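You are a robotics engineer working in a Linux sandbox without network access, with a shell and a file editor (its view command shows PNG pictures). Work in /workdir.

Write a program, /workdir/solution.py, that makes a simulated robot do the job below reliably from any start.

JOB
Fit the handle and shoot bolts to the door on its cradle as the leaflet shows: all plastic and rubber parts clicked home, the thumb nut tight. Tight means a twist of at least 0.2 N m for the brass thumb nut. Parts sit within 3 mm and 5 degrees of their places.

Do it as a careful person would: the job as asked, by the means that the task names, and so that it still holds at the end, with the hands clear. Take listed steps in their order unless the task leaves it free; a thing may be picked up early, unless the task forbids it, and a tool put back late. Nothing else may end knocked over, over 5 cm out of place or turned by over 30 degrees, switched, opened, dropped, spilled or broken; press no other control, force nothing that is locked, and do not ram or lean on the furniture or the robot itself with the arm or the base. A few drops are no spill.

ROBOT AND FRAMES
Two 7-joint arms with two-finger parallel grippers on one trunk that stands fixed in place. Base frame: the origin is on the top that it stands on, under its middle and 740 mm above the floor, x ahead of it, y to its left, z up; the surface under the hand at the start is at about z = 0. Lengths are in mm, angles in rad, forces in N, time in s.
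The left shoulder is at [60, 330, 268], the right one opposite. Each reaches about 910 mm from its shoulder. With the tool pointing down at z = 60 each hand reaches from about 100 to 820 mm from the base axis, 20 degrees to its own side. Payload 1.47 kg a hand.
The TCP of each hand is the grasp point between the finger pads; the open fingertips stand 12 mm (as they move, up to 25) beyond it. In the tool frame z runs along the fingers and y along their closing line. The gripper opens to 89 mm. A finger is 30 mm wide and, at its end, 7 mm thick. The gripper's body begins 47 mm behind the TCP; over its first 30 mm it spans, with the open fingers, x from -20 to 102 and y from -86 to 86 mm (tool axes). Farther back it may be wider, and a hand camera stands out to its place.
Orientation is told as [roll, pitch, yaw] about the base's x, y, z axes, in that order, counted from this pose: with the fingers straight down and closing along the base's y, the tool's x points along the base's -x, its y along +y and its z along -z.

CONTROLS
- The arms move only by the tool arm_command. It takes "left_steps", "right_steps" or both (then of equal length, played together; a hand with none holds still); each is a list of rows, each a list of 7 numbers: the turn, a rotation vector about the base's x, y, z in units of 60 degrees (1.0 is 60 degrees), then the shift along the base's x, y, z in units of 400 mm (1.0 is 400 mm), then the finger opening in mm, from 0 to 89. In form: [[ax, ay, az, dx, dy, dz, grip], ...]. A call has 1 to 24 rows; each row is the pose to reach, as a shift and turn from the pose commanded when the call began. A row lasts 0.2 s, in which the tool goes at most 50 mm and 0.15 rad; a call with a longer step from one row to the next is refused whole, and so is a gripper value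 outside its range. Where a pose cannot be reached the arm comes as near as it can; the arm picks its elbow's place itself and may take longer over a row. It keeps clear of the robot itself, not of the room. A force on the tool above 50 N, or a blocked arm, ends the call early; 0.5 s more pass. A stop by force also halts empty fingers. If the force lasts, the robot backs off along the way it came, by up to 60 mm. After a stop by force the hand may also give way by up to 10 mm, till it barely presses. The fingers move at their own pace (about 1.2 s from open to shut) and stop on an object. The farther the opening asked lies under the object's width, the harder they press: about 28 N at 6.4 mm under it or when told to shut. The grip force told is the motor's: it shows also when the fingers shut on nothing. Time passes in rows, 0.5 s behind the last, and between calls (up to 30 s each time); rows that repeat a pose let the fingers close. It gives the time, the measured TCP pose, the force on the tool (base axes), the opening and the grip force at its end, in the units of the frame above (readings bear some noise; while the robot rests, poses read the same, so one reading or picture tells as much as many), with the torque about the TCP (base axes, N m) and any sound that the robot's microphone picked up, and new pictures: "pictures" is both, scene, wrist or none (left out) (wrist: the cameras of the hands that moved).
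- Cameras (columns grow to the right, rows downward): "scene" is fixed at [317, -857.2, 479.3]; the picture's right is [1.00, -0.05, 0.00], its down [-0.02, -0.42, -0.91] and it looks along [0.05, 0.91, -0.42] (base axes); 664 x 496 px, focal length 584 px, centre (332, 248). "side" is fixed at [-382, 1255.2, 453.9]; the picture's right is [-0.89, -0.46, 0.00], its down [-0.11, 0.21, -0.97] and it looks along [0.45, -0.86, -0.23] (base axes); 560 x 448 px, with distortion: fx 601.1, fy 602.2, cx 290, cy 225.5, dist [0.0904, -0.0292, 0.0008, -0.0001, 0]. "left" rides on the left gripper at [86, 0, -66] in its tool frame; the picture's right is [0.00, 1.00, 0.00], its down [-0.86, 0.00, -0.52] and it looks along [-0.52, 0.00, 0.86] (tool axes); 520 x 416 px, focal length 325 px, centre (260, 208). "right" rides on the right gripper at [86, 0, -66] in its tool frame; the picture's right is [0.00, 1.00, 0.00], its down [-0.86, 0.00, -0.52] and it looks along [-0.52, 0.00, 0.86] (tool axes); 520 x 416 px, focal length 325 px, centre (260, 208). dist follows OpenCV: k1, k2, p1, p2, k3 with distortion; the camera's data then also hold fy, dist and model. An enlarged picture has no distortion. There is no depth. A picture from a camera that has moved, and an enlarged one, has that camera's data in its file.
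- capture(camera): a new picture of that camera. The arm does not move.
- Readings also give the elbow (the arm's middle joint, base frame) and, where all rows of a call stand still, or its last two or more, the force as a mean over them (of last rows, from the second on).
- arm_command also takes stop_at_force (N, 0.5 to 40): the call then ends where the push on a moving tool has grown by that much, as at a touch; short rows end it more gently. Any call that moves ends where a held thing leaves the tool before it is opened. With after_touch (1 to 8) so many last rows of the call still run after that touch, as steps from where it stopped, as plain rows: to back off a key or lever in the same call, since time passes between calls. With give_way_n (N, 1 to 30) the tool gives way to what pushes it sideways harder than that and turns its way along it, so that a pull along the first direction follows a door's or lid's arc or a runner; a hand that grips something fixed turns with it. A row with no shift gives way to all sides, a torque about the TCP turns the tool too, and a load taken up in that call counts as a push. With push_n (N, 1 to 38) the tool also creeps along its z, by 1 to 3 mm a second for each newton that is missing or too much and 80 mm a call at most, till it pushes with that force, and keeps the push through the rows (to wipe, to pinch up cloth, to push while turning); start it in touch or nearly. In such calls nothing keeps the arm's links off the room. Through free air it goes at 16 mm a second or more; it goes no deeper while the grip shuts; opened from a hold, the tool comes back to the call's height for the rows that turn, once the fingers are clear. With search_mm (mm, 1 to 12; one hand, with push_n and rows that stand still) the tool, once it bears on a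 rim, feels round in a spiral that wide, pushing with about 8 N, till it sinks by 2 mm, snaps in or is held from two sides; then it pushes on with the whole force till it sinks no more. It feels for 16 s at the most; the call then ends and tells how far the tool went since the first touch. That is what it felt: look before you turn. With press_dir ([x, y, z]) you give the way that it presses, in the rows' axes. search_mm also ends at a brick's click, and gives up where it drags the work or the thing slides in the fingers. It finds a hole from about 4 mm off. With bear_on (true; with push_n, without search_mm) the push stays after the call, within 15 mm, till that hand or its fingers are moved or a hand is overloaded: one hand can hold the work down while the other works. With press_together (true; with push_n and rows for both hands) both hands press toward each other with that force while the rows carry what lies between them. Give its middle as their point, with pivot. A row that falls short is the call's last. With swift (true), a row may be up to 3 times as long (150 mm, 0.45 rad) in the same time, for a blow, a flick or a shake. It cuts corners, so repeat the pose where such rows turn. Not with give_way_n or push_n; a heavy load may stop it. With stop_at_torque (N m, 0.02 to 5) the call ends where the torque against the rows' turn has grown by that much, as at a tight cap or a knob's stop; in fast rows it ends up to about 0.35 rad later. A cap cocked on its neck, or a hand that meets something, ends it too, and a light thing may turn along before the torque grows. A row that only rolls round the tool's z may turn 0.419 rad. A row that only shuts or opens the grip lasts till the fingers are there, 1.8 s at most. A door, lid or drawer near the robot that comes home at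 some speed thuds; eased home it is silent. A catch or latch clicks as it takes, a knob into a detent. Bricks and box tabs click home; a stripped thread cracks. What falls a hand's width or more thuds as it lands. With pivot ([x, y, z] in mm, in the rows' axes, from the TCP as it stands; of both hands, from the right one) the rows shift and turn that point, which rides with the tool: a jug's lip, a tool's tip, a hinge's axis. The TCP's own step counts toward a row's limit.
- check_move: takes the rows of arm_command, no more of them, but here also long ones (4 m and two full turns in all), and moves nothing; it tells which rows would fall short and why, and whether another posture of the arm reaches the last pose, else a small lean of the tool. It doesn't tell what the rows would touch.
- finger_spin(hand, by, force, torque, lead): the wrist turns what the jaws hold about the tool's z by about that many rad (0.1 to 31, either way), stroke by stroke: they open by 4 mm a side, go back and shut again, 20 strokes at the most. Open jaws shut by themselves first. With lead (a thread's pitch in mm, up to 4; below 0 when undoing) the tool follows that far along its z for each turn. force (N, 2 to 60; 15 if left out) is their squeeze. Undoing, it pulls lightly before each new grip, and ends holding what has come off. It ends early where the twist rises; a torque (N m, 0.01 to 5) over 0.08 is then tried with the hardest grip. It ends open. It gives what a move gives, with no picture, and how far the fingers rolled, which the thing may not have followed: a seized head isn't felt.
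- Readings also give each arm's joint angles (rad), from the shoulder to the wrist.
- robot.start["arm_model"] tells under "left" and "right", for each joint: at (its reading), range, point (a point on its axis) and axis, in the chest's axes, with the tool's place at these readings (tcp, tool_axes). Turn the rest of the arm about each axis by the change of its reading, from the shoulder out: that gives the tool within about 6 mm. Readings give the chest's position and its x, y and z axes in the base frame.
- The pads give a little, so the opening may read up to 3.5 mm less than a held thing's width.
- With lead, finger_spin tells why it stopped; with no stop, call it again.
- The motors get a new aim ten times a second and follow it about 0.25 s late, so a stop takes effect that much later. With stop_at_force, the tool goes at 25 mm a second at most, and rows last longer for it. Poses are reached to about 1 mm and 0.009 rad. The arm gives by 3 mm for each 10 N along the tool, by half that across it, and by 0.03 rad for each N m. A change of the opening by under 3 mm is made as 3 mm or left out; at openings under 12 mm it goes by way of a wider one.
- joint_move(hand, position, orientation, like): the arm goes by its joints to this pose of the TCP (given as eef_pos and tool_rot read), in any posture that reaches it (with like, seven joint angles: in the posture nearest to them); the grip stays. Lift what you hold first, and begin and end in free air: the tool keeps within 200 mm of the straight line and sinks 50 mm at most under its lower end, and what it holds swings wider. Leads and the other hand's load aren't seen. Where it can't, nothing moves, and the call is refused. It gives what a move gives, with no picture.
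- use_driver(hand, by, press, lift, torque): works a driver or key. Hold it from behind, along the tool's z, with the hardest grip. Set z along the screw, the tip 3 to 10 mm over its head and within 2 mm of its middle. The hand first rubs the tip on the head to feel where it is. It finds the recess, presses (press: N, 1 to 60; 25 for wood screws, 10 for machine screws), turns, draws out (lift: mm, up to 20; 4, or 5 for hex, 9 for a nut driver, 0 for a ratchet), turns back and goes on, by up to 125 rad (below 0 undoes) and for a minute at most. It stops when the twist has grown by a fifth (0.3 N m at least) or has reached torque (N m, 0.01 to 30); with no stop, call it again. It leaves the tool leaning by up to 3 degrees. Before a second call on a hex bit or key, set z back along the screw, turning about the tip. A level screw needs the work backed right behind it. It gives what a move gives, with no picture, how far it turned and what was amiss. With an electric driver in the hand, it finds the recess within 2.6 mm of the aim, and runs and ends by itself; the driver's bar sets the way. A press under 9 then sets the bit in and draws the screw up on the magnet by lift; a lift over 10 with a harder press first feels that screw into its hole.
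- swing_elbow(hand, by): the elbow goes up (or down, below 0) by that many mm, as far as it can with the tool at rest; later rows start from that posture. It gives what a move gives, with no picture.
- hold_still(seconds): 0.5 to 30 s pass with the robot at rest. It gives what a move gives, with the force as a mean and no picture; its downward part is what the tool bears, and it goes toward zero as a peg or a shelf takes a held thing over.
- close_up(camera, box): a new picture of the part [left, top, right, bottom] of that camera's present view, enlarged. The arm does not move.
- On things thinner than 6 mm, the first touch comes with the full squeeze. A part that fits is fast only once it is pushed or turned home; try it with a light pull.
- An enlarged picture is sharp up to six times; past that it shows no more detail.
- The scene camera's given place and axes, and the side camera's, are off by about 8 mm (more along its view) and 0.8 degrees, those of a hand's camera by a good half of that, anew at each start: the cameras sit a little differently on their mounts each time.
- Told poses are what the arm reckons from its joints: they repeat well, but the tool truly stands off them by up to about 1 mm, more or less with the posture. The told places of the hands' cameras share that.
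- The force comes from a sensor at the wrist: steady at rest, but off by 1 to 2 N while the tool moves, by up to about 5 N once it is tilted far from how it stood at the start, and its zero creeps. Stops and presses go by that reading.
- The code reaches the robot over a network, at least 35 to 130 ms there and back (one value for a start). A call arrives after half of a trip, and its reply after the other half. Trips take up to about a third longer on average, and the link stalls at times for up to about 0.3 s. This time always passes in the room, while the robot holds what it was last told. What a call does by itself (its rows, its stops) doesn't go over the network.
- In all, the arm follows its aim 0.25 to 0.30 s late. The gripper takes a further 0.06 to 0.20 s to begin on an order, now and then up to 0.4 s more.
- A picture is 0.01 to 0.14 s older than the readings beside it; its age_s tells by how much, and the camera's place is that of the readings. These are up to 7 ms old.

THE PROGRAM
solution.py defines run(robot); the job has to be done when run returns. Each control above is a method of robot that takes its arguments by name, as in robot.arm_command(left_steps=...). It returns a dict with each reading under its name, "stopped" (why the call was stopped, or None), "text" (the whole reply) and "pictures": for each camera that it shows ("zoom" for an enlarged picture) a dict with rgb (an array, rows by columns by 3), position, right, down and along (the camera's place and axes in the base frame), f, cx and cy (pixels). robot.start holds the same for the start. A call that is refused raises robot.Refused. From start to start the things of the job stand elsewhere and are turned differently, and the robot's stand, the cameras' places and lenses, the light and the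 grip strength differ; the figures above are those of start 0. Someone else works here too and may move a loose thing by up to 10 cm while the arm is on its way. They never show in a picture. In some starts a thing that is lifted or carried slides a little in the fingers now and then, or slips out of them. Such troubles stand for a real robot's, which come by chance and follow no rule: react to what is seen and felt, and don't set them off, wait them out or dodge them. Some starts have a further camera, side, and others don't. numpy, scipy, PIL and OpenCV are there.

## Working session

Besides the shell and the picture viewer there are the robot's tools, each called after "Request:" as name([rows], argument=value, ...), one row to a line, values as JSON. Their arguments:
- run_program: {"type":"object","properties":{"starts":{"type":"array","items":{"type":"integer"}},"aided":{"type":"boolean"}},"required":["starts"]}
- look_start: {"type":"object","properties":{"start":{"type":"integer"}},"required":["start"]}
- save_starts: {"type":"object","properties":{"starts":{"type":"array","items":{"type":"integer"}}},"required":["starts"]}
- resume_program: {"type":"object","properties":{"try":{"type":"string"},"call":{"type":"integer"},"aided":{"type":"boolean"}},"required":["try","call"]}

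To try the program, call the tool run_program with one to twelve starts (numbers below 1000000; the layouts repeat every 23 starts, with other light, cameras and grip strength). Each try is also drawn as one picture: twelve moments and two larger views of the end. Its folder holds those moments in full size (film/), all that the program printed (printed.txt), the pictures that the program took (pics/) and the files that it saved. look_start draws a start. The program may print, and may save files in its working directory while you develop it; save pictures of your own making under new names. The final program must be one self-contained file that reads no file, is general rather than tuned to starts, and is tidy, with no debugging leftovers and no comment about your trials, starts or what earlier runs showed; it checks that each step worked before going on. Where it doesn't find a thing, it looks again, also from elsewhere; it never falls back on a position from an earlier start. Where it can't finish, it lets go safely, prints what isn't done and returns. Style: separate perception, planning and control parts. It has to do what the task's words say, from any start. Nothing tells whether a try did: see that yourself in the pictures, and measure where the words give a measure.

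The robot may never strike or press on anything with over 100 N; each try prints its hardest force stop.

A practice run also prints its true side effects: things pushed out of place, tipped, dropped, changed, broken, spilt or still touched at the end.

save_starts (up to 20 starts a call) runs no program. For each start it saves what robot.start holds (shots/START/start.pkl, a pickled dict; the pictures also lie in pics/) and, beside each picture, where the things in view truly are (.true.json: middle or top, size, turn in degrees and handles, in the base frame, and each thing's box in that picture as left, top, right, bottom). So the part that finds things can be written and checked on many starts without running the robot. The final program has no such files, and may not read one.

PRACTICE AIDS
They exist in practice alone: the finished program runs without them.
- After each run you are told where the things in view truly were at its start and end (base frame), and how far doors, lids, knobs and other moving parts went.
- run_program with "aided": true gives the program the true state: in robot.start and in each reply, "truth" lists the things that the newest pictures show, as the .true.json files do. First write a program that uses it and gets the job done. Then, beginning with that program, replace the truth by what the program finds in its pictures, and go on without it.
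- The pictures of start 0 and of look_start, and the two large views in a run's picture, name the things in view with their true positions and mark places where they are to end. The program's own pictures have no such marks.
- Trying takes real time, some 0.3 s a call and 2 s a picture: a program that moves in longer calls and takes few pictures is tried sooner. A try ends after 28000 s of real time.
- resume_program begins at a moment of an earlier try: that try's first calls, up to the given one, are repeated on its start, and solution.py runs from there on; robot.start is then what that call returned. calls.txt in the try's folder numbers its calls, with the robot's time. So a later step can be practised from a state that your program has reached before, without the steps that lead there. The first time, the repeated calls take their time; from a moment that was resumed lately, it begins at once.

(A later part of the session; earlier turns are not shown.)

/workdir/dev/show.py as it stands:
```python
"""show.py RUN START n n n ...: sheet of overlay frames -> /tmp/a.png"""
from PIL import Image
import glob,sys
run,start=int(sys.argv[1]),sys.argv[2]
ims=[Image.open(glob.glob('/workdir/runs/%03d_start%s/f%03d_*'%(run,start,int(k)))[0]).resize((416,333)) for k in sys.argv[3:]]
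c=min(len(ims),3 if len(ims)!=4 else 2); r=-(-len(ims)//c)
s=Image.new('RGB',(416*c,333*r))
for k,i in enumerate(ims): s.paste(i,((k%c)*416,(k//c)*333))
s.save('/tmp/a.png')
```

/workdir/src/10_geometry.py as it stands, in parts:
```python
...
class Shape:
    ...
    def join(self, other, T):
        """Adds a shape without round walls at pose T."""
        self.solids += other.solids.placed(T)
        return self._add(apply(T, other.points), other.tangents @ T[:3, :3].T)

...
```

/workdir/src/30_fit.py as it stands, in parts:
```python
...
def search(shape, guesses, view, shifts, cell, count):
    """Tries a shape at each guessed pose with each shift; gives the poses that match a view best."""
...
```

```bash
cd /workdir && python dev/v.py 48 80 568 660 2 | sed "s|'head pan, tilt': \[[^]]*\],* *||; s| {}||" | grep -v "close_\|joint" | cut -c1-170 | awk 'NR<=8 || NR>=14' | head -70; python dev/show.py 48 80 129 131 135 136 137 139
```

```text
#345 t568.1 arm_c {saf: 5} r 281.9,-74.9,115.4 0.0,0.0,-2.358 F0.2,0.7,0.6 g0.0/22
#346 t569.9 arm_c {'push_n': 13, 'give_way_n': 2} r 282.9,-73.7,109.6 -0.002,-0.007,-2.356 F-0.4,-0.4,12.3 g0.0/22
#347 t571.7 arm_c {'push_n': 25, 'give_way_n': 2} r 282.9,-73.4,107.9 0.0,-0.009,-2.356 F-0.2,-0.8,25.0 g0.0/22  {'heard': 'snap, pop'}
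#348 t573.5 arm_c {'push_n': 37, 'give_way_n': 2} r 283.5,-73.2,107.6 -0.004,-0.019,-2.353 F0.4,0.5,35.6 g0.0/22  {'heard': 'snap'}
#349 t574.7 arm_c  r 283.5,-72.9,108.3 -0.002,-0.04,-2.352 F-0.5,1.2,5.2 g0.0/22  {'heard': 'pop'}
#350 t575.7 arm_c  r 283.1,-74.2,161.1 0.0,-0.042,-2.354 F0.2,1.1,1.0 g0.0/22
576   < press False 0.2s
576 == inspect clip@[279.4 -76.8 75.7 y-89.9 t0.2]
#354 t582.0 arm_c {saf: 5} r 281.0,-81.2,115.8 0.001,0.003,-1.578 F0.1,1.2,0.2 g0.0/22
#355 t583.8 arm_c {'push_n': 13, 'give_way_n': 2} r 281.7,-80.2,108.4 0.001,0.016,-1.578 F0.9,1.3,9.8 g0.0/22
#356 t585.6 arm_c {'push_n': 25, 'give_way_n': 2} r 282.5,-80.1,107.5 0.005,0.023,-1.578 F-2.1,-1.7,25.2 g0.0/22
#357 t587.4 arm_c {'push_n': 37, 'give_way_n': 2} r 283.0,-80.4,107.1 0.004,0.029,-1.576 F-2.1,-2.5,37.6 g0.0/22
#358 t588.4 arm_c  r 283.0,-80.5,107.0 0.007,0.035,-1.576 F-1.4,-1.4,42.8 g0.0/22
#359 t589.8 arm_c  r 282.8,-79.9,108.4 -0.012,0.009,-1.576 F-2.6,1.0,6.2 g0.0/22
#360 t590.8 arm_c  r 282.0,-80.2,161.2 -0.01,0.007,-1.578 F0.2,1.2,0.1 g0.0/22
591   < press False 0.2s
591 == inspect clip@[280.9 -76.9 75.7 y-89.8 t0.1]
  > pose_from_one Fit([280.9 -76.4 75.7 y-89.8 t0.1] s0.86 n126) f133 share (1.00) misfit 0.5
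  > fit Fit([260.8 -76.5 65.9 y179.6 t0.2] s0.71 n261) f134 share (0.78) misfit 0.5
  seat shift [-0.33 -2.66  0.  ]
  < journey (4.17 Grip(r [288.8 -76.4 101.4 y0.2 t179.9] w14/21 room1.8 hold[-0.0, 8.0, -0.0]) Grip(r [289.2 -74.0 102.1 y-0.0 t180.0] w14/23 room2.5 hold[0.0, 8.0, -0.0]
#364 t597.2 arm_c  r 288.9,-76.3,156.3 0.0,0.003,-3.141 F0.4,1.1,0.6 g20.7/0
  > fit Fit([280.0 -76.1 75.7 y-89.8 t0.1] s0.91 n153) f135 share (0.89) misfit 1.0
#366 t600.1 arm_c {saf: 5} r 287.9,-75.9,101.8 0.002,0.0,-3.131 F0.3,1.0,1.0 g20.7/0
#367 t601.5 arm_c  r 287.9,-75.8,101.8 0.002,0.0,-3.131 F0.3,0.8,0.8 g14.1/28
#368 t603.1 arm_c {saf: 4} r 287.4,-75.5,109.6 0.0,0.004,-3.131 F0.2,1.0,-1.7 g14.1/28
#369 t604.0 arm_c  r 288.0,-76.6,140.3 0.002,0.002,-3.131 F0.5,0.6,-1.6 g14.1/28
#370 t604.8 arm_c  r 287.5,-75.7,170.3 0.002,0.004,-3.131 F0.2,1.0,-1.7 g14.1/28
#372 t606.5 arm_c  r 288.8,-74.3,131.7 0.002,0.007,-3.14 F-0.1,1.2,-1.7 g14.1/28
  > pose_in_hand Fit([280.7 -75.7 105.9 y-89.8 t0.4] s0.71 n103) f136 share (0.89) misfit 1.4
  > fit Fit([261.2 -74.0 66.0 y-179.9 t0.2] s0.10 n143) f137 share (0.00) misfit 0.0
  seat shift [0. 0. 0.]
#374 t607.7 arm_c  r 289.6,-72.8,120.4 0.0,0.0,-3.14 F-0.1,0.0,-1.7 g14.1/28
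#375 t608.8 arm_c {saf: 3} r 289.8,-72.0,117.3 -0.002,-0.007,3.135 F0.1,0.2,-1.3 g14.1/28 STOP 2 (right hand): F
#376 t610.3 arm_c {'push_n': 6, 'give_way_n': 1.5} r 289.9,-71.9,116.5 -0.002,-0.009,3.136 F0.3,-0.3,4.1 g14.1/28
#377 t611.1 arm_c  r 289.8,-71.9,116.6 -0.002,-0.009,3.135 F0.2,0.3,1.2 g14.1/28
#378 t612.1 arm_c {saf: 3} r 289.8,-72.1,116.5 -0.002,-0.007,3.135 F0.1,0.6,-1.6 g14.1/28 STOP 2 (right hand): F
#379 t616.7 arm_c {'push_n': 8, 'search_mm': 3} r 290.8,-74.3,106.6 0.007,-0.024,-3.131 F-0.2,-0.1,-1.0 g14.1/28 STOP 4 (right hand): sank {'the right tool went since the
#380 t617.5 arm_c  r 290.8,-74.2,106.6 0.007,-0.024,-3.131 F-0.7,-0.4,-1.3 g14.1/29
#381 t618.5 arm_c {saf: 3} r 290.9,-74.2,107.0 0.005,-0.025,-3.131 F-0.3,0.5,-0.7 g14.1/28 STOP 2 (right hand): F
#382 t631.6 arm_c {'push_n': 8, 'search_mm': 3} r 290.6,-76.1,101.9 -0.005,-0.035,-3.107 F-0.5,1.1,1.6 g14.1/28 STOP 4 (right hand): sank {'the right tool went since the 
#383 t632.4 arm_c  r 290.6,-76.0,101.8 -0.005,-0.035,-3.107 F-0.1,0.9,1.6 g14.1/28
#384 t633.6 arm_c  r 290.5,-75.7,100.9 -0.005,-0.035,-3.107 F0.4,1.1,0.6 g23.2/0
#385 t634.6 arm_c  r 290.8,-76.0,156.1 -0.005,-0.033,-3.108 F0.6,1.4,0.2 g23.2/0
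  > fit Fit([281.6 -73.8 75.6 y-89.9 t0.1] s0.17 n153) f138 share (0.16) misfit 0.5
635 == inspect clip@[281.2 -74.0 75.7 y-89.9 t0.0]
  > pose_from_one Fit([279.4 -78.3 74.0 y-0.0 t0.3] s0.77 n148) f139 share (0.79) misfit 4.9
  > fit Fit([260.2 -77.8 65.9 y179.7 t0.2] s0.48 n253) f140 share (0.79) misfit 0.3
  seat shift [-0.97 -3.87  0.  ]
636 == press clip@[279.4 -78.3 74.0 y-0.0 t0.3] B[280.2 -77.8 74.0 y-0.0 t0.0]
636   < touch (right [284.1 -78.9 110.5 y-15.0 t180.0]) 0.1s
#390 t639.7 arm_c  r 284.6,-78.6,165.3 -0.002,0.0,2.876 F0.1,0.8,0.4 g0.0/23
#391 t642.3 arm_c {saf: 5} r 284.2,-78.8,116.0 0.0,-0.002,2.885 F-0.2,0.8,0.8 g0.0/22
#392 t644.1 arm_c {'push_n': 13, 'give_way_n': 2} r 285.2,-77.7,109.2 0.0,0.002,2.885 F-1.2,-0.7,12.5 g0.0/22
#393 t645.9 arm_c {'push_n': 25, 'give_way_n': 2} r 285.3,-77.2,108.2 -0.002,-0.01,2.885 F-1.0,-1.3,25.2 g0.0/22  {'heard': 'snap'}
#394 t647.7 arm_c {'push_n': 37, 'give_way_n': 2} r 285.6,-77.1,108.0 -0.004,-0.018,2.889 F-1.3,-2.6,38.0 g0.0/23
#395 t648.7 arm_c  r 285.8,-77.2,107.9 -0.005,-0.019,2.89 F-1.8,-2.0,41.8 g0.0/22
#396 t650.1 arm_c  r 285.8,-76.9,108.6 0.018,-0.028,2.89 F-1.5,0.6,6.3 g0.0/22
#397 t651.1 arm_c  r 285.2,-77.4,160.8 0.019,-0.026,2.889 F0.6,1.2,0.7 g0.0/22
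651   < press False 0.2s
651 == inspect clip@[279.4 -78.3 74.0 y-0.0 t0.3]
  > pose_from_one Fit([280.2 -76.7 74.0 y-0.1 t0.4] s0.83 n139) f141 share (0.77) misfit 1.7
  > fit Fit([260.4 -76.6 66.0 y179.9 t0.2] s0.81 n234) f142 share (0.95) misfit 0.2
  seat shift [-0.77 -2.65  0.  ]
652 == press clip@[280.2 -76.7 74.0 y-0.1 t0.4] B[280.4 -76.6 74.0 y-0.0 t0.0]
652   < touch (right [282.4 -80.1 110.5 y-60.0 t180.0]) 0.1s
#401 t658.3 arm_c {saf: 5} r 281.8,-79.8,115.3 -0.002,0.0,2.094 F-0.1,1.4,0.8 g0.0/23
```

View /tmp/a.png

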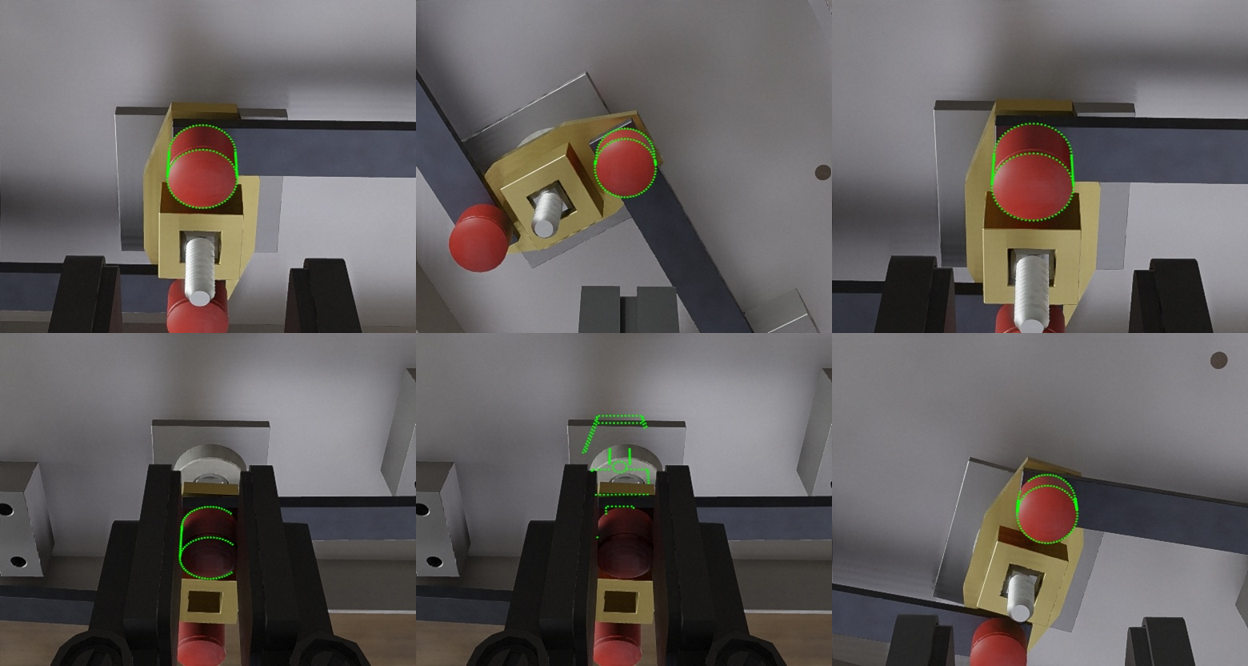

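```bash
cd /workdir && grep -n "heard" runs/048_start80/out.txt | sed "s/ arm_c.*F\([-0-9.,]*\) g.*'heard'/ F\1 /" | cut -c1-80; echo; grep -c "pop" runs/0[2-4]*/out.txt | grep -v ":0"; grep -h "heard" runs/0[2-4]*/out.txt | sed "s/.*'heard': '\([^']*\)'.*/\1/" | sort | uniq -c | sort -rn
```

```text
296:#230 t360.9 F0.1,-1.9,23.8 : 'snap'}
466:#320 t527.1 F-0.9,-2.3,25.9 : 'snap'}
509:#347 t571.7 F-0.2,-0.8,25.0 : 'snap, pop'}
510:#348 t573.5 F0.4,0.5,35.6 : 'snap'}
511:#349 t574.7 F-0.5,1.2,5.2 : 'pop'}
567:#382 t631.6 F-0.5,1.1,1.6 : 'pop'}
587:#393 t645.9 F-1.0,-1.3,25.2 : 'snap'}
609:#406 t666.3 F-0.7,-0.2,9.0 : 'snap'}
688:#456 t758.0 F1.1,0.6,11.2 : 'snap'}
952:#642 t1203.2 F-1.8,-1.2,24.4 : 'snap'}
1311:#900 t1790.3 F-0.7,-0.5,13.1 : 'snap'}
1755:#1231 t2461.8 F-0.6,0.7,0.5 : 'pop, thud'}
1862:#1306 t2593.8 F-1.7,3.1,22.9 : 'snap'}
2029:#1405 t2879.1 F-1.7,-1.5,23.6 : 'snap'}
2080:#1438 t2930.9 F-2.0,-0.9,23.3 : 'snap'}

runs/027_start4/out.txt:1
runs/028_start2/out.txt:1
runs/029_start12/out.txt:1
runs/031_start18/out.txt:1
runs/033_start25/out.txt:1
runs/033_start27/out.txt:1
runs/033_start29/out.txt:1
runs/037_start26/out.txt:1
runs/037_start29/out.txt:1
runs/039_start39/out.txt:1
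runs/040_start40/out.txt:1
runs/040_start46/out.txt:1
runs/041_start51/out.txt:1
runs/043_start56/out.txt:1
runs/046_start89/out.txt:1
runs/048_start68/out.txt:1
runs/048_start79/out.txt:1
runs/048_start80/out.txt:4
runs/048_start81/out.txt:1
runs/048_start84/out.txt:2
    766 snap
     27 thud
     17 snap, pop
      5 pop
      2 snap, snap
      1 pop, thud
      1 pop, snap
```

```bash
cd /workdir && python dev/v.py 48 80 660 830 2 | sed "s|'head pan, tilt': \[[^]]*\],* *||; s| {}||" | grep -v "close_\|joint\|seat shift\|> fit" | cut -c1-150 | head -60; ls runs/048_start80 | grep -v "^f[0-9]"
```

```text
#402 t660.2 arm_c {'push_n': 13, 'give_way_n': 2} r 283.6,-79.1,108.5 0.002,-0.007,2.094 F-1.2,0.1,10.9 g0.0/22
#403 t662.0 arm_c {'push_n': 25, 'give_way_n': 2} r 283.8,-79.4,108.1 -0.006,-0.016,2.096 F-0.6,1.5,22.3 g0.0/22
#404 t663.9 arm_c {'push_n': 37, 'give_way_n': 2} r 284.5,-79.6,107.4 -0.002,-0.03,2.103 F-1.2,-0.9,35.9 g0.0/22
#405 t664.9 arm_c  r 284.5,-79.8,107.3 -0.009,-0.033,2.105 F-1.0,0.6,39.4 g0.0/22
#406 t666.3 arm_c  r 284.2,-79.2,108.7 0.019,-0.019,2.101 F-0.7,-0.2,9.0 g0.0/22  {'heard': 'snap'}
#407 t667.3 arm_c  r 283.3,-80.5,159.5 0.021,-0.015,2.103 F0.5,1.7,0.3 g0.0/22
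667 done: click the clips home
667 == fit_parts guide (B[240.5 -4.2 70.2 y-0.0 t0.0] B[240.6 65.8 70.2 y-0.0 t0.0] B[280.5 -144.2 70.2 y-0.0 t0.0] B[280.4 
667 == inspect guide@[90.5 -455.8 7.0 y-138.4 t90.0]
  > pose_from_one Fit([95.0 -456.8 7.0 y-138.6 t90.1] s0.79 n230) f143 share (1.00) misfit 4.7
  < journey (17.48 Grip(r [109.2 -472.8 29.5 y-48.6 t154.9] w38/54 room1.5 hold[-0.0, -0.1, 10.9]) Grip(r [278.1 -345.5 39.3 y87.4 t115.0] w38/47 room
#412 t683.2 arm_c  r 108.9,-472.2,84.6 0.002,-0.436,2.293 F0.0,1.3,-0.1 g54.3/0
#414 t686.3 arm_c {saf: 5} r 106.7,-472.8,29.7 0.0,-0.438,2.285 F0.0,0.7,0.0 g54.3/0
#415 t688.3 arm_c  r 106.7,-472.7,29.8 0.0,-0.438,2.285 F0.0,0.7,0.1 g38.0/28
#416 t689.1 arm_c  r 106.4,-471.9,59.3 0.002,-0.438,2.285 F-0.3,0.9,-0.2 g38.0/28
#417 t690.7 arm_c  r 106.3,-473.5,89.7 0.002,-0.438,2.285 F0.2,1.0,-0.2 g38.0/28
#418 t691.5 arm_c  r 106.9,-471.3,88.7 0.002,-0.438,2.285 F0.3,1.0,-0.5 g38.0/28
#420 t695.8 arm_c  r 171.2,-419.4,79.6 -0.689,-0.087,-2.99 F-0.6,1.0,-0.7 g38.0/28
#421 t700.0 arm_c  r 239.3,-370.1,72.0 -0.682,0.777,-2.391 F-0.8,1.8,-1.1 g38.0/28
#422 t702.6 arm_c  r 277.5,-345.3,66.5 0.003,1.126,-1.607 F-0.9,1.9,-1.2 g38.0/28
  > pose_in_hand Fit([279.4 -323.2 44.3 y-2.6 t0.5] s0.69 n151) f145 share (0.75) misfit 1.2
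#424 t703.7 arm_c  r 274.6,-344.6,55.2 0.0,1.138,-1.611 F-1.2,2.0,-1.1 g38.0/28
#425 t704.7 arm_c {saf: 3} r 275.8,-344.8,46.7 0.0,1.138,-1.611 F-1.3,1.8,-1.2 g38.0/28
#426 t706.2 arm_c {saf: 3} r 274.8,-344.7,38.5 -0.002,1.129,-1.612 F-0.6,2.1,-1.3 g38.0/28 STOP 2 (right hand): F
#427 t707.6 arm_c  r 274.8,-344.7,38.4 -0.002,1.129,-1.612 F-1.0,1.8,-0.8 g47.1/0
#428 t708.6 arm_c  r 274.9,-344.9,93.7 -0.003,1.126,-1.615 F-0.7,1.4,-1.5 g47.1/0
  < journey (3.39 Grip(r [280.2 -323.5 43.9 y-1.7 t170.0] w14/30 room2.2 hold[0.7, 0.0, 4.7]) Grip(r [244.3 -4.2 102.6 y-0.0 t170.0] w14/23 room2.2 ho
#431 t714.9 arm_c  r 281.0,-323.6,98.9 -0.012,-0.178,3.107 F0.1,1.2,0.8 g47.1/0
#432 t716.1 arm_c  r 280.8,-323.6,98.9 -0.012,-0.178,3.107 F0.1,1.1,0.5 g30.4/0
#434 t719.0 arm_c {saf: 5} r 279.6,-324.9,44.3 -0.01,-0.171,3.107 F0.3,1.2,-0.1 g30.4/0
#435 t720.4 arm_c  r 279.2,-324.7,44.1 -0.012,-0.171,3.109 F0.2,2.2,0.5 g14.1/27
#436 t721.2 arm_c  r 278.5,-324.8,73.9 -0.01,-0.171,3.107 F0.2,1.0,0.6 g14.1/27
#437 t722.3 arm_c  r 278.5,-324.6,138.8 -0.01,-0.171,3.105 F0.0,0.8,0.4 g14.1/28
#439 t725.0 arm_c  r 244.8,-5.6,135.2 -0.005,-0.175,-3.14 F0.4,1.0,0.4 g14.1/28
  > pose_in_hand Fit([241.9 -7.4 105.4 y-179.8 t4.0] s0.68 n119) f149 share (1.00) misfit 2.5
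#441 t726.3 arm_c  r 244.4,-4.5,124.6 0.002,-0.241,3.135 F0.9,1.1,0.6 g14.1/28
#442 t727.5 arm_c {saf: 3} r 244.1,-5.3,114.4 0.0,-0.25,3.134 F0.6,1.1,0.3 g14.1/28
#443 t728.9 arm_c {saf: 3} r 243.7,-5.5,107.5 0.002,-0.241,-3.14 F0.5,0.3,1.5 g14.1/28 STOP 4 (right hand): F
#444 t730.3 arm_c {'push_n': 6, 'give_way_n': 1.5} r 244.2,-5.2,107.5 0.0,-0.239,-3.138 F-0.6,0.9,5.4 g14.1/28
#445 t731.1 arm_c  r 244.2,-5.2,107.5 0.002,-0.241,-3.14 F0.6,1.0,1.0 g14.1/28
#446 t732.2 arm_c {saf: 3} r 244.2,-5.4,107.5 0.002,-0.241,-3.14 F0.6,0.8,1.1 g14.1/28 STOP 2 (right hand): F
#447 t746.9 arm_c {'push_n': 8, 'search_mm': 3} r 244.8,-4.3,101.3 0.016,-0.229,3.126 F0.1,0.9,0.9 g14.1/28 STOP 4 (right hand): sank {'the right tool
#448 t747.7 arm_c  r 244.9,-4.3,101.3 0.016,-0.229,3.124 F0.1,0.9,1.1 g14.1/28
#449 t748.9 arm_c  r 244.9,-4.3,101.2 0.016,-0.229,3.124 F0.2,0.9,0.1 g23.2/0
#450 t749.9 arm_c  r 244.6,-3.9,155.9 0.016,-0.227,3.124 F0.3,0.9,0.1 g23.2/0
750 == press guide@[240.2 -5.9 71.9 y178.0 t0.2] B[239.8 -6.6 70.2 y-0.0 t0.0]
750   < touch (right [239.8 -6.6 107.9 y-0.0 t180.0]) 0.1s
#453 t752.2 arm_c  r 240.0,-5.9,163.9 0.0,-0.002,3.136 F0.4,1.0,-0.1 g23.2/0
#454 t753.5 arm_c  r 240.0,-5.9,163.9 0.0,-0.002,3.136 F0.3,1.1,-0.1 g0.0/22
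#455 t756.3 arm_c {saf: 5} r 239.9,-6.4,112.9 0.002,0.007,-3.136 F0.5,0.9,0.2 g0.0/22
#456 t758.0 arm_c {'push_n': 13, 'give_way_n': 2} r 240.3,-5.7,106.7 -0.007,0.002,-3.137 F1.1,0.6,11.2 g0.0/22  {'heard': 'snap'}
#457 t758.9 arm_c  r 240.4,-5.5,106.8 0.0,-0.002,-3.138 F0.8,0.8,1.0 g0.0/22
#458 t759.9 arm_c  r 239.7,-5.5,161.3 0.0,-0.002,-3.138 F0.8,1.1,-0.2 g0.0/22
760 == inspect guide@[362.3 -551.8 7.0 y-2.8 t90.2]
  > pose_from_one Fit([366.3 -550.0 7.0 y-4.1 t90.0] s0.77 n270) f153 share (0.95) misfit 4.8
  < journey (16.40 Grip(r [367.6 -531.8 29.9 y-93.9 t125.0] w38/54 room4.0 hold[-0.0, 8.7, -2.1]) Grip(r [280.4 -167.1 90.8 y-90.0 t145.0] w38/47 room
#463 t770.2 arm_c  r 367.8,-531.9,85.2 0.003,0.962,1.501 F0.9,3.0,1.1 g53.6/0
#465 t773.3 arm_c {saf: 5} r 367.0,-531.1,29.6 0.002,0.953,1.499 F1.2,2.8,1.2 g53.6/0
#466 t775.2 arm_c  r 367.1,-531.1,29.7 0.002,0.953,1.499 F1.2,2.7,1.3 g38.0/27
#467 t776.2 arm_c  r 366.5,-530.9,60.2 0.002,0.953,1.501 F0.8,2.6,0.8 g38.0/28
calls.txt
film
film.png
log.pkl
out.txt
pics
printed.txt
solution.py
```

```bash
cd /workdir && cat > dev/pops.py <<'E'
import glob,re,sys
for f in sorted(glob.glob('/workdir/runs/0[2-9]*/out.txt')):
    if len(sys.argv)>1 and int(f.split('/')[3][:3])<int(sys.argv[1]): continue
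    L=open(f).read().split('\n'); last=-99
    for i,l in enumerate(L):
        if 'pop' in l and i>last+8:
            last=i
            j=max(k for k in range(i) if L[k].startswith('== '))
            out=[]
            for m in L[j+1:i+8]:
                q=re.match(r"#\d+ t\S+ arm_c (\{.*?\})? +[lr] (\S+) \S+ F(\S+) g",m)
                if m.startswith('  < press'): out.append(m.split()[2]); break
                if q and (float(q[3].split(',')[2])>4 or 'heard' in m):
                    h=re.search(r"heard': '([^']*)",m)
                    out.append('z%s F%s%s'%(q[2].split(',')[2],q[3].split(',')[2],' <'+h[1]+'>' if h else ''))
            print(f.split('/')[3][:11],re.sub(r'@.*','',L[j][3:20]),'|'.join(out)[:200])
E
python dev/pops.py
```

```text
027_start4 press clip z108.9 F36.5 <snap, pop>|z110.1 F5.1 <snap>|True
028_start2 press clip z110.5 F11.1|z109.1 F25.5 <snap, pop>|z108.4 F33.3 <snap>|z109.4 F8.5|True
029_start12 press clip z110.8 F11.6|z109.3 F22.6 <snap, pop>|z109.0 F36.0 <snap>|z109.8 F11.9|True
031_start18 press clip z112.3 F12.7|z110.4 F26.1 <snap, pop>|z109.8 F35.0 <snap>|z111.2 F5.4|True
033_start25 press clip z110.8 F11.9|z109.0 F24.6 <snap, pop>|z108.6 F36.0 <snap>|z109.7 F8.6|True
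033_start27 press clip z111.8 F10.6|z110.3 F24.3 <pop, snap>|z109.9 F36.6 <snap>|z111.6 F4.4|True
033_start29 lower right [260. z117.1 F0.0 <pop>
037_start26 press clip z111.1 F12.9|z109.6 F24.5 <snap, pop>|z109.4 F35.7|z109.2 F43.8|z110.0 F10.5|False
037_start29 press clip z110.9 F10.5|z109.1 F25.0 <snap, pop>|z108.8 F36.3 <snap>|z109.9 F9.2|True
039_start39 press clip z112.6 F11.2|z110.9 F22.2 <pop>|z109.8 F37.3 <snap, snap>|True
040_start40 press clip z110.7 F12.6|z109.0 F25.0 <snap, pop>|z108.9 F35.7 <snap>|z109.7 F12.6|True
040_start46 press clip z110.5 F12.2|z108.9 F24.1 <snap, pop>|z108.4 F35.1 <snap>|z109.3 F11.1|True
041_start51 press clip z112.3 F11.2|z111.0 F27.3|z110.0 F36.0 <snap, pop>|z109.8 F41.3|z111.3 F4.9|z163.3 F-0.5 <snap>|True
043_start56 press clip z112.5 F11.0|z110.7 F27.0 <snap, pop>|z109.9 F37.7 <snap>|True
046_start89 press clip z110.9 F12.6|z109.2 F23.2 <snap, pop>|z108.7 F37.1 <snap>|z109.9 F7.3|True
048_start68 press clip z110.9 F12.7|z109.2 F24.1 <snap, pop>|z108.6 F37.6 <snap>|z109.6 F7.8|True
048_start79 press clip z112.5 F14.9|z111.1 F24.6 <pop>|z109.8 F36.9 <snap, snap>|True
048_start80 press clip z109.6 F12.3|z107.9 F25.0 <snap, pop>|z107.6 F35.6 <snap>|z108.3 F5.2 <pop>|False
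048_start80 lower right [289. z116.5 F4.1|z101.9 F1.6 <pop>
048_start80 shove bolt guide z94.8 F0.5 <pop, thud>
048_start81 press clip z110.5 F12.6|z108.8 F24.5 <snap, pop>|z108.3 F36.9 <snap>|z109.7 F6.6|True
048_start84 press clip z111.2 F11.8|z109.9 F23.7|z109.1 F35.4 <snap, pop>|z109.0 F41.2|z109.9 F12.9 <snap>|True
048_start84 press clip z111.0 F11.4|z110.1 F26.0|z108.8 F36.0 <snap, pop>|z108.7 F40.6|z109.6 F13.6 <snap>|True
```

View /workdir/runs/048_start80/film.png

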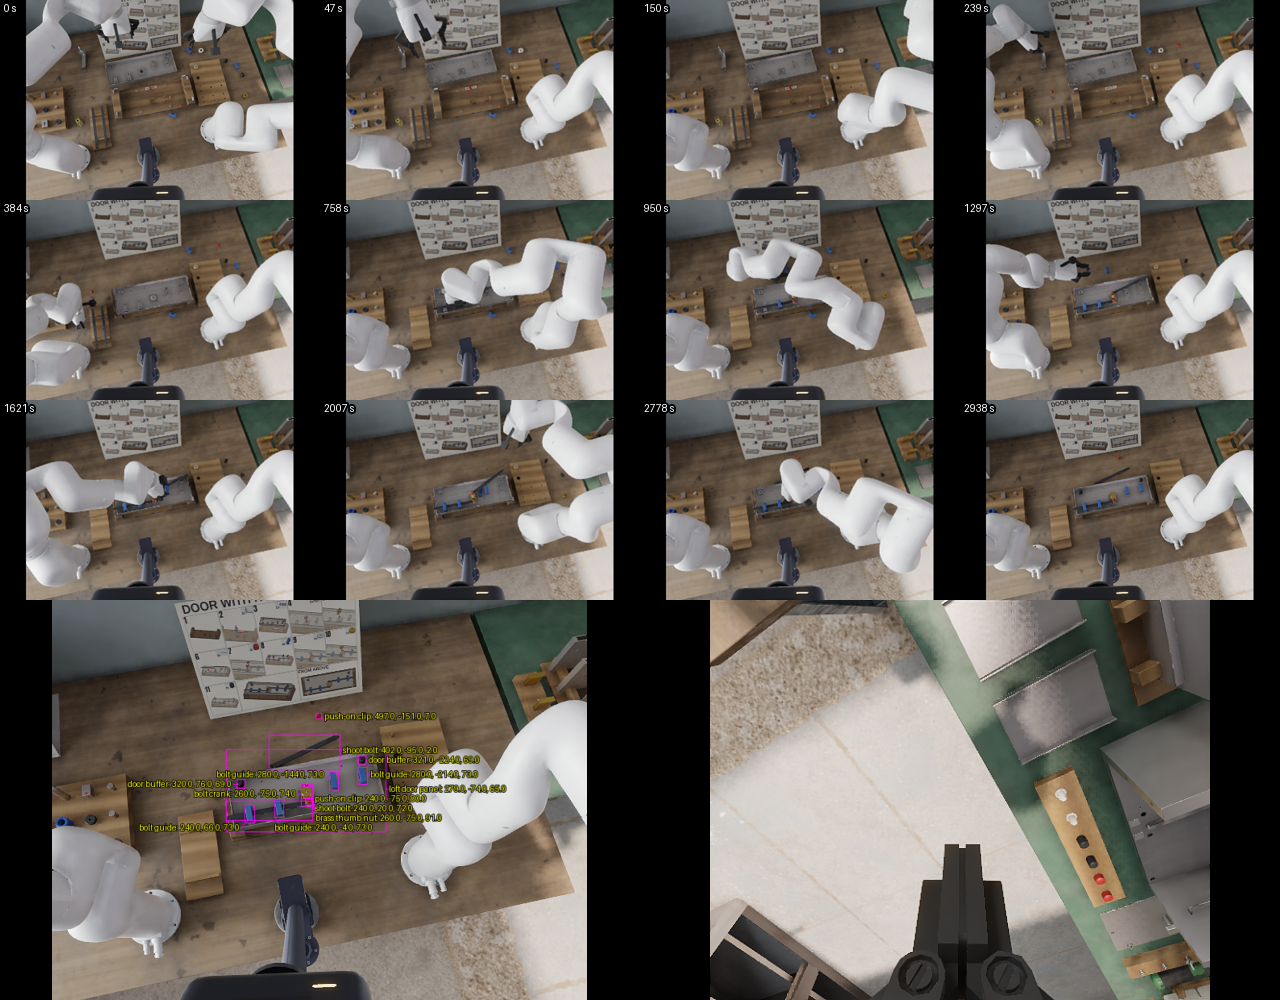

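```bash
cd /workdir
python dev/v.py 48 78 484 740 2 | sed "s|'head pan, tilt': \[[^]]*\],* *||; s| {}||" | grep -v "close_\|joint\|seat shift" | awk '/^#/ && !/saf|g[0-9.]+\/[12][0-9]/ {next} {print}' | cut -c1-150 | grep -v "g0.0/2[0-9]$" | head -64
```

```text
#295 t484.4 arm_c  r 264.0,-385.4,73.6 0.003,0.169,-1.054 F0.5,0.1,-0.2 g13.7/27
#296 t485.2 arm_c  r 263.8,-384.9,103.5 0.003,0.169,-1.054 F0.6,-0.4,-0.1 g13.7/28
487 == recover right
488 the right arm was stopped: stopped (right hand): the held thing left the tool; the commanded pose is now the measured one
488 == inspect clip@[314.2 -312.9 16.2 y-7.5 t7.4]
  > pose_from_one Fit([301.0 -324.2 14.0 y-0.0 t0.1] s0.45 n153) f132 share (0.79) misfit 18.7
  > pose_from_two Fit([300.8 -324.0 14.0 y-0.1 t4.4] s0.35 n273) f133 f134 share (0.75 0.47) misfit 17.9
  scan 2.3s: guide 0.68 [542,-480,7] t90; guide 0.62 [597,-309,7] t90; guide 0.69 [510,-346,7] t90; guide 1.00 [130,-198,7] t90; thumb nut 0.76 [476,-
492   < inspect False 3.6s
  scan 0.2s: guide 0.68 [542,-480,7] t90; guide 0.62 [597,-309,7] t90; guide 0.69 [510,-346,7] t90; guide 1.00 [130,-198,7] t90; thumb nut 0.76 [476,-
500 == inspect clip@[301.4 -322.7 14.0 y0.0 t0.1]
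  > pose_from_one Fit([303.5 -325.3 20.9 y104.6 t90.2] s0.63 n154) f135 share (0.84) misfit 16.3
  < journey (11.69 Grip(r [297.3 -324.7 43.8 y-75.3 t165.0] w12/28 room1.7 hold[-4.0, 8.0, 5.8]) Grip(r [443.7 -78.1 29.5 y164.6 t179.8] w12/21 room3.
  > fit Fit([303.3 -326.7 20.9 y-76.0 t90.3] s0.38 n110) f136 share (0.55) misfit 1.5
#317 t521.8 arm_c {saf: 5} r 296.0,-327.3,43.4 -0.009,-0.262,1.836 F0.9,-0.3,-0.3 g27.9/0
525 == recover right
526 the fingers did not shut on the clip as they should
526 == inspect clip@[303.5 -325.3 20.9 y104.6 t90.2]
  > pose_from_one Fit([300.9 -333.0 20.9 y15.0 t90.1] s0.51 n174) f137 share (0.89) misfit 13.9
  > pose_from_two Fit([300.9 -333.3 21.1 y14.5 t82.0] s0.43 n312) f138 f139 share (0.90 0.63) misfit 2.1
  < journey (11.40 Grip(r [300.6 -331.9 43.2 y105.0 t170.1] w14/30 room1.7 hold[0.0, 3.0, 5.5]) Grip(r [434.8 -71.5 30.3 y-75.0 t170.1] w14/23 room2.7
  > fit Fit([301.8 -333.9 20.9 y15.3 t90.1] s0.26 n139) f140 share (0.40) misfit 1.3
547 == recover right
548 the clip is not where it was seen
548 == inspect clip@[300.9 -333.0 20.9 y15.0 t90.1]
  > pose_from_one Fit([303.9 -322.7 20.9 y103.3 t89.7] s0.51 n156) f141 share (0.86) misfit 16.1
  > pose_from_two Fit([304.2 -324.5 19.5 y104.5 t87.0] s0.42 n311) f142 f143 share (0.84 0.68) misfit 2.3
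  < journey (12.43 Grip(r [298.9 -326.1 43.9 y-76.7 t165.0] w12/28 room1.7 hold[-4.0, -8.0, 5.8]) Grip(r [428.3 -73.8 29.5 y163.3 t179.7] w12/21 room3
  > fit Fit([303.2 -325.7 20.9 y105.0 t89.9] s0.50 n116) f144 share (0.65) misfit 3.6
#337 t572.2 arm_c {saf: 5} r 298.0,-329.1,43.1 0.007,0.262,1.843 F-0.4,0.1,-0.6 g27.9/0
575 == recover right
576 the fingers did not shut on the clip as they should
576 == inspect clip@[303.9 -322.7 20.9 y103.3 t89.7]
  > pose_from_one Fit([303.4 -327.0 20.9 y102.4 t89.8] s0.66 n120) f145 share (0.89) misfit 4.3
  > pose_from_two Fit([303.5 -327.0 21.8 y102.1 t91.0] s0.44 n335) f146 f147 share (0.93 0.56) misfit 0.9
  < journey (13.19 Grip(l [298.3 -330.3 43.9 y-77.5 t165.0] w12/28 room1.7 hold[-4.0, -8.0, 5.8]) Grip(l [428.4 -73.7 29.5 y162.4 t179.8] w12/21 room3
581 == make_room clip@[303.4 -327.0 20.9 y102.4 t89.8] (B[279.3 -73.9 74.0 y0.0 t0.0])
581 == shove clip@[303.4 -327.0 20.9 y102.4 t89.8]
581   < shove (right [279.0 -312.5 43.2 y-120.0 t167.4] [17.3, -10.0, 0.0] False) 4.0s
608 == inspect clip@[323.2 -338.9 20.9 y102.4 t89.8]
  > pose_from_one Fit([303.6 -329.2 20.9 y-90.2 t90.0] s0.21 n157) f148 share (0.22) misfit 31.4
  > pose_from_two Fit([312.7 -331.6 29.0 y-78.7 t98.1] s0.37 n305) f149 f150 share (0.16 0.69) misfit 15.7
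  scan 2.3s: guide 0.68 [542,-480,7] t90; guide 0.62 [597,-309,7] t90; guide 0.69 [510,-346,7] t90; guide 1.00 [130,-198,7] t90; thumb nut 0.76 [476,-
613   < inspect False 3.4s
  scan 0.2s: guide 0.68 [542,-480,7] t90; guide 0.62 [597,-309,7] t90; guide 0.69 [510,-346,7] t90; guide 1.00 [130,-198,7] t90; thumb nut 0.76 [476,-
620 == inspect clip@[300.8 -321.9 14.0 y-0.0 t0.1]
  > pose_from_one Fit([303.9 -329.2 20.9 y-77.9 t90.1] s0.63 n133) f151 share (0.86) misfit 17.6
  < journey (13.33 Grip(l [298.6 -332.5 43.8 y-77.9 t165.0] w12/28 room1.7 hold[-4.0, -8.0, 5.8]) Grip(l [428.4 -73.5 29.5 y162.1 t179.9] w12/21 room3
  > fit Fit([304.1 -328.5 20.9 y102.4 t90.2] s0.50 n123) f152 share (0.75) misfit 0.8
#379 t655.5 arm_c {saf: 5} l 298.1,-331.8,44.3 -0.004,0.266,1.766 F-1.1,0.3,-0.4 g27.2/0
658 == recover left
659 the fingers did not shut on the clip as they should
659 == inspect clip@[303.9 -329.2 20.9 y-77.9 t90.1]
  > pose_from_one Fit([298.0 -327.1 14.0 y0.0 t0.1] s0.48 n153) f153 share (0.90) misfit 14.3
  > pose_from_two Fit([298.3 -327.4 14.4 y0.2 t6.2] s0.34 n307) f154 f155 share (0.89 0.52) misfit 1.3
  scan 2.1s: guide 0.68 [542,-480,7] t90; guide 0.62 [597,-309,7] t90; guide 0.69 [510,-346,7] t90; guide 1.00 [130,-198,7] t90; thumb nut 0.76 [476,-
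666   < inspect False 3.4s
  scan 0.2s: guide 0.68 [542,-480,7] t90; guide 0.62 [597,-309,7] t90; guide 0.69 [510,-346,7] t90; guide 1.00 [130,-198,7] t90; thumb nut 0.76 [476,-
  scan 0.2s: guide 0.68 [542,-480,7] t90; guide 0.62 [597,-309,7] t90; guide 0.69 [510,-346,7] t90; guide 1.00 [130,-198,7] t90; thumb nut 0.76 [476,-
  scan 0.2s: guide 0.68 [542,-480,7] t90; guide 0.62 [597,-309,7] t90; guide 0.69 [510,-346,7] t90; guide 1.00 [130,-198,7] t90; thumb nut 0.76 [476,-
688 == inspect clip@[299.6 -329.2 14.0 y-0.0 t0.1]
  > pose_from_one Fit([304.3 -322.8 20.9 y101.9 t90.1] s0.60 n157) f156 share (0.98) misfit 14.9
  < journey (13.29 Grip(r [300.3 -332.1 43.3 y101.9 t135.0] w12/28 room1.3 hold[-4.0, 10.0, 5.8]) Grip(r [445.5 -79.1 29.5 y-18.1 t179.9] w12/21 room3
  > fit Fit([303.3 -323.8 20.9 y-78.7 t90.2] s0.62 n134) f157 share (0.69) misfit 1.4
```

```bash
cd /workdir && python dev/show.py 48 78 132 134 135 139 147 155; grep -n "def board_shape" -A16 src/20_shapes.py; python dev/v.py 48 78 460 486 1 | cut -c1-200 | tail -8
```

```text
65:def board_shape():
66-    s = Shape(6.0).box(-120, 120, -80, 80, 0, BOARD_TOP, "top")
67-    s.spacing = 1.2
68-    for x, y in GUIDE_STANDS:
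69-        s.circle(2.8, BOARD_TOP, x - 13, y).circle(2.8, BOARD_TOP, x + 13, y)
70-    for x, y in BUFFER_STANDS:
71-        s.circle(3.7, BOARD_TOP, x, y)
72-    s.circle(9.2, BOARD_TOP, 30, 54)
73-    return s.cylinder(6, BOARD_TOP, 21, *WASHER_PEG, "", 8).cylinder(2.6, 21, 31, *WASHER_PEG, "", 8)
74-
75-
76-def rack_shape():
77-    s = Shape(4.0).box(-105, 105, -44.2, 44.2, 0, 7, "top")
78-    for x in (-60, 60):
79-        s.box(x - 4, x + 4, -42.3, 42.3, 7, RACK_TOP, "top")
80-    return s
81-
  seat shift [ 0.88 -1.54  0.  ]
464 == press clip@[240.3 -75.1 75.7 y90.0 t0.1] B[240.2 -75.3 74.0 y0.0 t0.0]
464   < touch (right [236.3 -76.3 110.5 y-165.0 t180.0]) 0.1s
#284 t470.9 arm_c {'push_n': 13, 'give_way_n': 2} r 236.1,-75.5,109.6 0.003,-0.009,0.263 F-0.8,-0.1,10.8 g0.0/22  {'heard': 'snap'}
473 == inspect clip@[266.1 -390.6 14.0 y0.0 t0.1]
  > pose_from_one Fit([266.6 -390.2 14.0 y0.0 t0.3] s0.82 n122) f130 share (1.00) misfit 0.6
  < journey (2.80 Grip(r [263.5 -384.9 43.0 y120.0 t170.3] w14/30 room1.5 hold[0.0, 10.4, 3.8]) Grip(r [285.0 -72.3 105.5 y15.0 t170.0] w14/23 room4.0 hold[-0.0, 10.4, 3.8] -> [279.3 -73.9 76.5 y-75.0
  > fit Fit([266.8 -390.4 13.9 y29.9 t0.4] s0.80 n152) f131 share (1.00) misfit 0.3
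```

View /tmp/a.png

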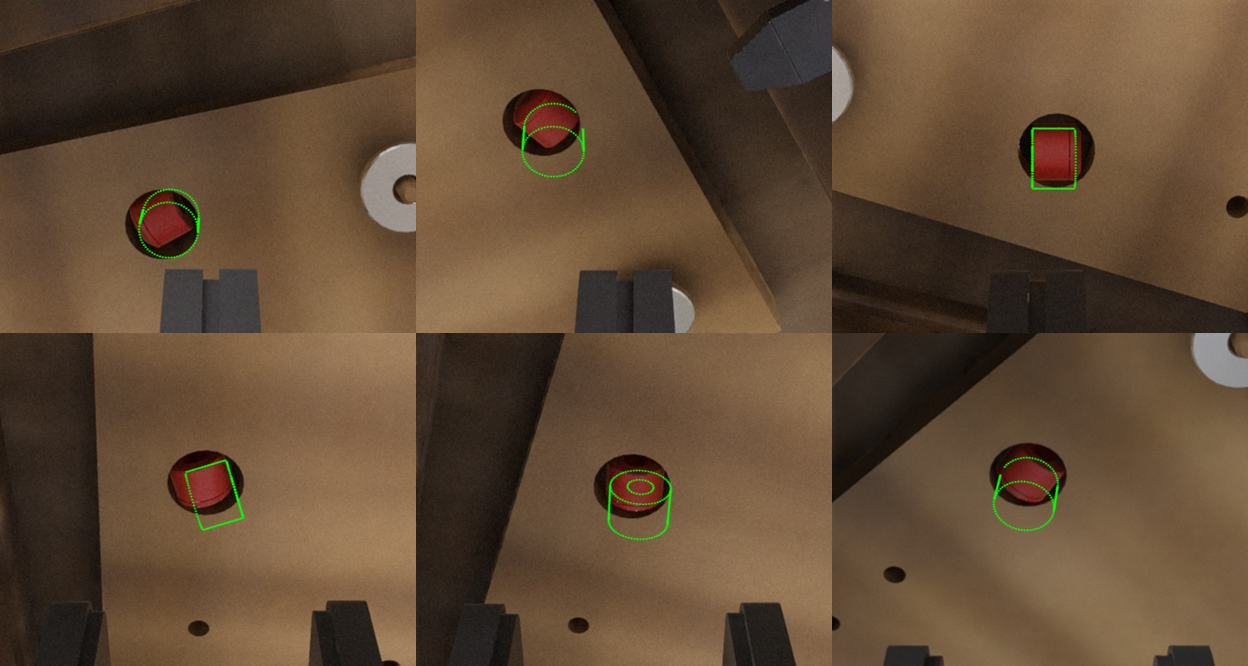

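```bash
cd /workdir; python dev/v.py 48 77 400 700 1 | sed "s|'head pan, tilt': \[[^]]*\],* *||; s| {}||" | grep -v "seat shift" | python -c "
import sys,re
prev=None
for l in sys.stdin:
    if l.startswith('  scan'):
        l='  scan '+'; '.join(re.findall(r'\??bolt [^;\n]*',l))+'\n'
        if l==prev: continue
    prev=l; print(l[:210].rstrip())
" | head -60
```

```text
  > fit Fit([92.3 -118.7 20.9 y-3.0 t179.8] s0.82 n223) f114 share (1.00) misfit 0.2
#287 joint_move REFUSED it found no way there; nothing moved
#290 t426.0 arm_c  r 238.9,-237.3,242.0 0.188,-0.033,2.986 F-0.1,0.3,0.3 g0.0/23 STOP 17 (right hand): the held thing left the tool {'the right upper arm leant on something, up to 10 N': ''}
433 == recover right
436 the fingers don't hold the shoot bolt as they should
436 == inspect shoot bolt@[287.7 -252.5 -21.9 y167.6 t157.5]
  > pose_from_one Fit([129.9 -217.0 36.0 y-12.6 t157.5] s0.04 n132) f115 share (0.00) misfit 220.3
  > pose_from_two Fit([216.1 -191.1 77.4 y-90.2 t3.1] s0.40 n199) f116 f117 share (0.63 0.55) misfit 210.9
  scan bolt 0.78 [189,-78,19] t0; bolt 0.18 [331,-375,74] t0
443   < inspect False 6.9s
443 == inspect shoot bolt@[94.8 -73.0 16.8 y-3.2 t0.0]
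  > pose_from_one Fit([94.3 -72.6 17.0 y-3.1 t0.2] s0.83 n251) f118 share (1.00) misfit 1.1
  < journey (7.09 Grip(l [154.2 -75.7 42.3 y176.9 t170.1] w12/28 room7.9 hold[55.6, 0.0, 3.8]) Grip(l [240.1 -316.2 99.4 y-90.1 t170.0] w12/21 room1.7 hold[55.6, 0.0, 3.8] -> [240.0 -376.3 78.0 y89.9 t180.0]))
  > fit Fit([95.4 -72.3 20.7 y-2.4 t179.7] s0.82 n246) f119 share (1.00) misfit 3.0
#319 joint_move REFUSED it found no way there; nothing moved
490 == recover left
  < placement Grip(l [633.9 -11.1 29.9 y-60.0 t170.0] w14/23 room2.4 hold[54.2, -0.0, 4.2]) 0.3s
#331 t501.1 arm_c {saf: 3} l 634.0,-11.2,27.0 0.002,0.162,2.1 F-0.5,0.3,1.4 g12.0/28 STOP 11 (left hand): F
503 the left arm was stopped: row 14 (row 14: the arm would meet the other arm; short by 5.0 mm and 0.035 rad)
503 == inspect shoot bolt@[663.4 -61.6 5.2 y120.3 t179.3]
  > pose_from_one Fit([665.6 -61.6 -0.2 y120.6 t0.4] s0.84 n251) f120 share (1.00) misfit 5.3
  > pose_from_two Fit([665.4 -61.9 0.9 y120.7 t5.1] s0.74 n502) f121 f122 share (1.00 1.00) misfit 3.0
  < journey (18.85 Grip(l [585.7 73.7 26.4 y-59.4 t179.6] w12/28 room0.7 hold[157.0, 0.0, 1.9]) Grip(l [240.4 -219.3 101.7 y-90.1 t180.0] w12/21 room5.9 hold[157.0, -0.0, 1.9] -> [240.0 -376.3 74.2 y89.9 t0.0])
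  > fit Fit([665.0 -60.8 -0.2 y120.7 t0.4] s0.69 n140) f123 share (1.00) misfit 1.0
#342 t529.2 arm_c {saf: 3} l 585.3,74.4,25.2 0.004,0.005,2.11 F-0.5,-0.1,1.1 g28.0/0 STOP 12 (left hand): F
  > pose_in_hand Fit([243.2 -375.9 108.4 y90.3 t0.2] s0.76 n120) f124 share (0.69) misfit 2.1
  > fit Fit([260.0 -375.6 66.1 y1.9 t0.3] s0.00 n0) f125 share (0.00) misfit 0.0
  > fit Fit([275.2 -373.5 52.0 y-0.4 t0.0] s0.46 n213) f126
#351 t539.9 arm_c {saf: 3} l 239.8,-220.1,100.6 0.0,0.003,1.555 F0.1,0.1,-0.1 g12.0/28 STOP 5 (left hand): F
  > fit Fit([239.3 -376.2 70.3 y89.4 t0.6] s0.56 n140) f127 share (0.73) misfit 1.9
542 == inspect shoot bolt@[239.3 -376.2 70.3 y89.4 t0.6]
  > pose_from_one Fit([240.0 -384.4 70.0 y89.8 t0.1] s0.61 n246) f128 share (0.89) misfit 8.4
  > pose_from_two Fit([236.3 -378.6 83.0 y88.6 t4.4] s0.79 n499) f129 f130 share (0.89 0.94) misfit 15.4
  > fit Fit([259.0 -375.5 66.1 y1.7 t0.3] s0.70 n694) f131 f132 share (0.73 0.88) misfit 0.2
  > fit Fit([274.2 -375.5 52.0 y-0.5 t0.0] s0.80 n770) f133 f134
  < journey (5.39 Grip(r [241.6 -322.5 103.2 y-94.5 t162.9] w12/28 room6.5 hold[62.6, -0.3, 3.8]) Grip(r [243.3 -321.6 98.4 y-92.7 t160.3] w12/21 room1.9 hold[62.6, -0.3, 3.8] -> [240.0 -376.3 78.0 y89.9 t180.0
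  > fit Fit([236.9 -377.6 86.8 y88.7 t175.5] s0.71 n253) f135 share (0.65) misfit 0.9
  > pose_in_hand Fit([239.2 -376.0 110.3 y89.1 t179.7] s0.71 n207) f136 share (0.64) misfit 1.1
  > fit Fit([259.7 -374.6 66.2 y1.3 t0.3] s0.79 n389) f137 share (0.90) misfit 0.4
  > fit Fit([274.4 -374.6 52.0 y-0.5 t0.1] s0.64 n181) f138
  > fit Fit([239.6 -375.4 74.0 y89.4 t179.9] s0.77 n233) f139 share (0.62) misfit 0.8
587 == inspect shoot bolt@[239.6 -375.4 74.0 y89.4 t179.9]
  > pose_from_one Fit([239.4 -376.5 74.0 y89.4 t179.7] s0.79 n203) f140 share (0.83) misfit 1.2
  > pose_from_two Fit([239.2 -376.3 75.1 y89.3 t178.7] s0.78 n426) f141 f142 share (0.82 0.91) misfit 1.4
  > fit Fit([259.5 -375.5 66.2 y1.7 t0.3] s0.73 n707) f143 f144 share (0.80 0.84) misfit 0.2
  > fit Fit([274.5 -375.5 52.1 y-0.4 t0.0] s0.81 n733) f145 f146
596 == fit_parts shoot bolt (B[280.0 -374.9 70.2 y-90.7 t0.0])
596 == inspect shoot bolt@[330.5 -470.0 72.0 y89.4 t0.0]
  > pose_from_one Fit([333.9 -256.3 78.0 y-90.4 t0.1] s0.31 n251) f147 share (0.66) misfit 228.2
  > pose_from_two Fit([336.5 -247.3 72.2 y-90.4 t17.0] s0.36 n479) f148 f149 share (0.88 0.05) misfit 236.8
  scan
611   < inspect False 9.2s
  scan
  scan bolt 0.70 [354,-402,19] t0
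656 == inspect shoot bolt@[353.7 -307.6 17.0 y-89.9 t0.0]
  > pose_from_one Fit([350.3 -262.2 12.0 y-90.3 t0.0] s0.74 n59) f150 share (0.88) misfit 45.9
  > pose_from_two Fit([350.4 -261.8 11.0 y-90.3 t4.0] s0.31 n311) f151 f152 share (0.88 0.00) misfit 1.6
  scan bolt 0.40 [243,-238,74] t0
678   < inspect False 8.5s
678 == inspect shoot bolt@[242.6 -332.6 72.0 y89.6 t0.2]
```

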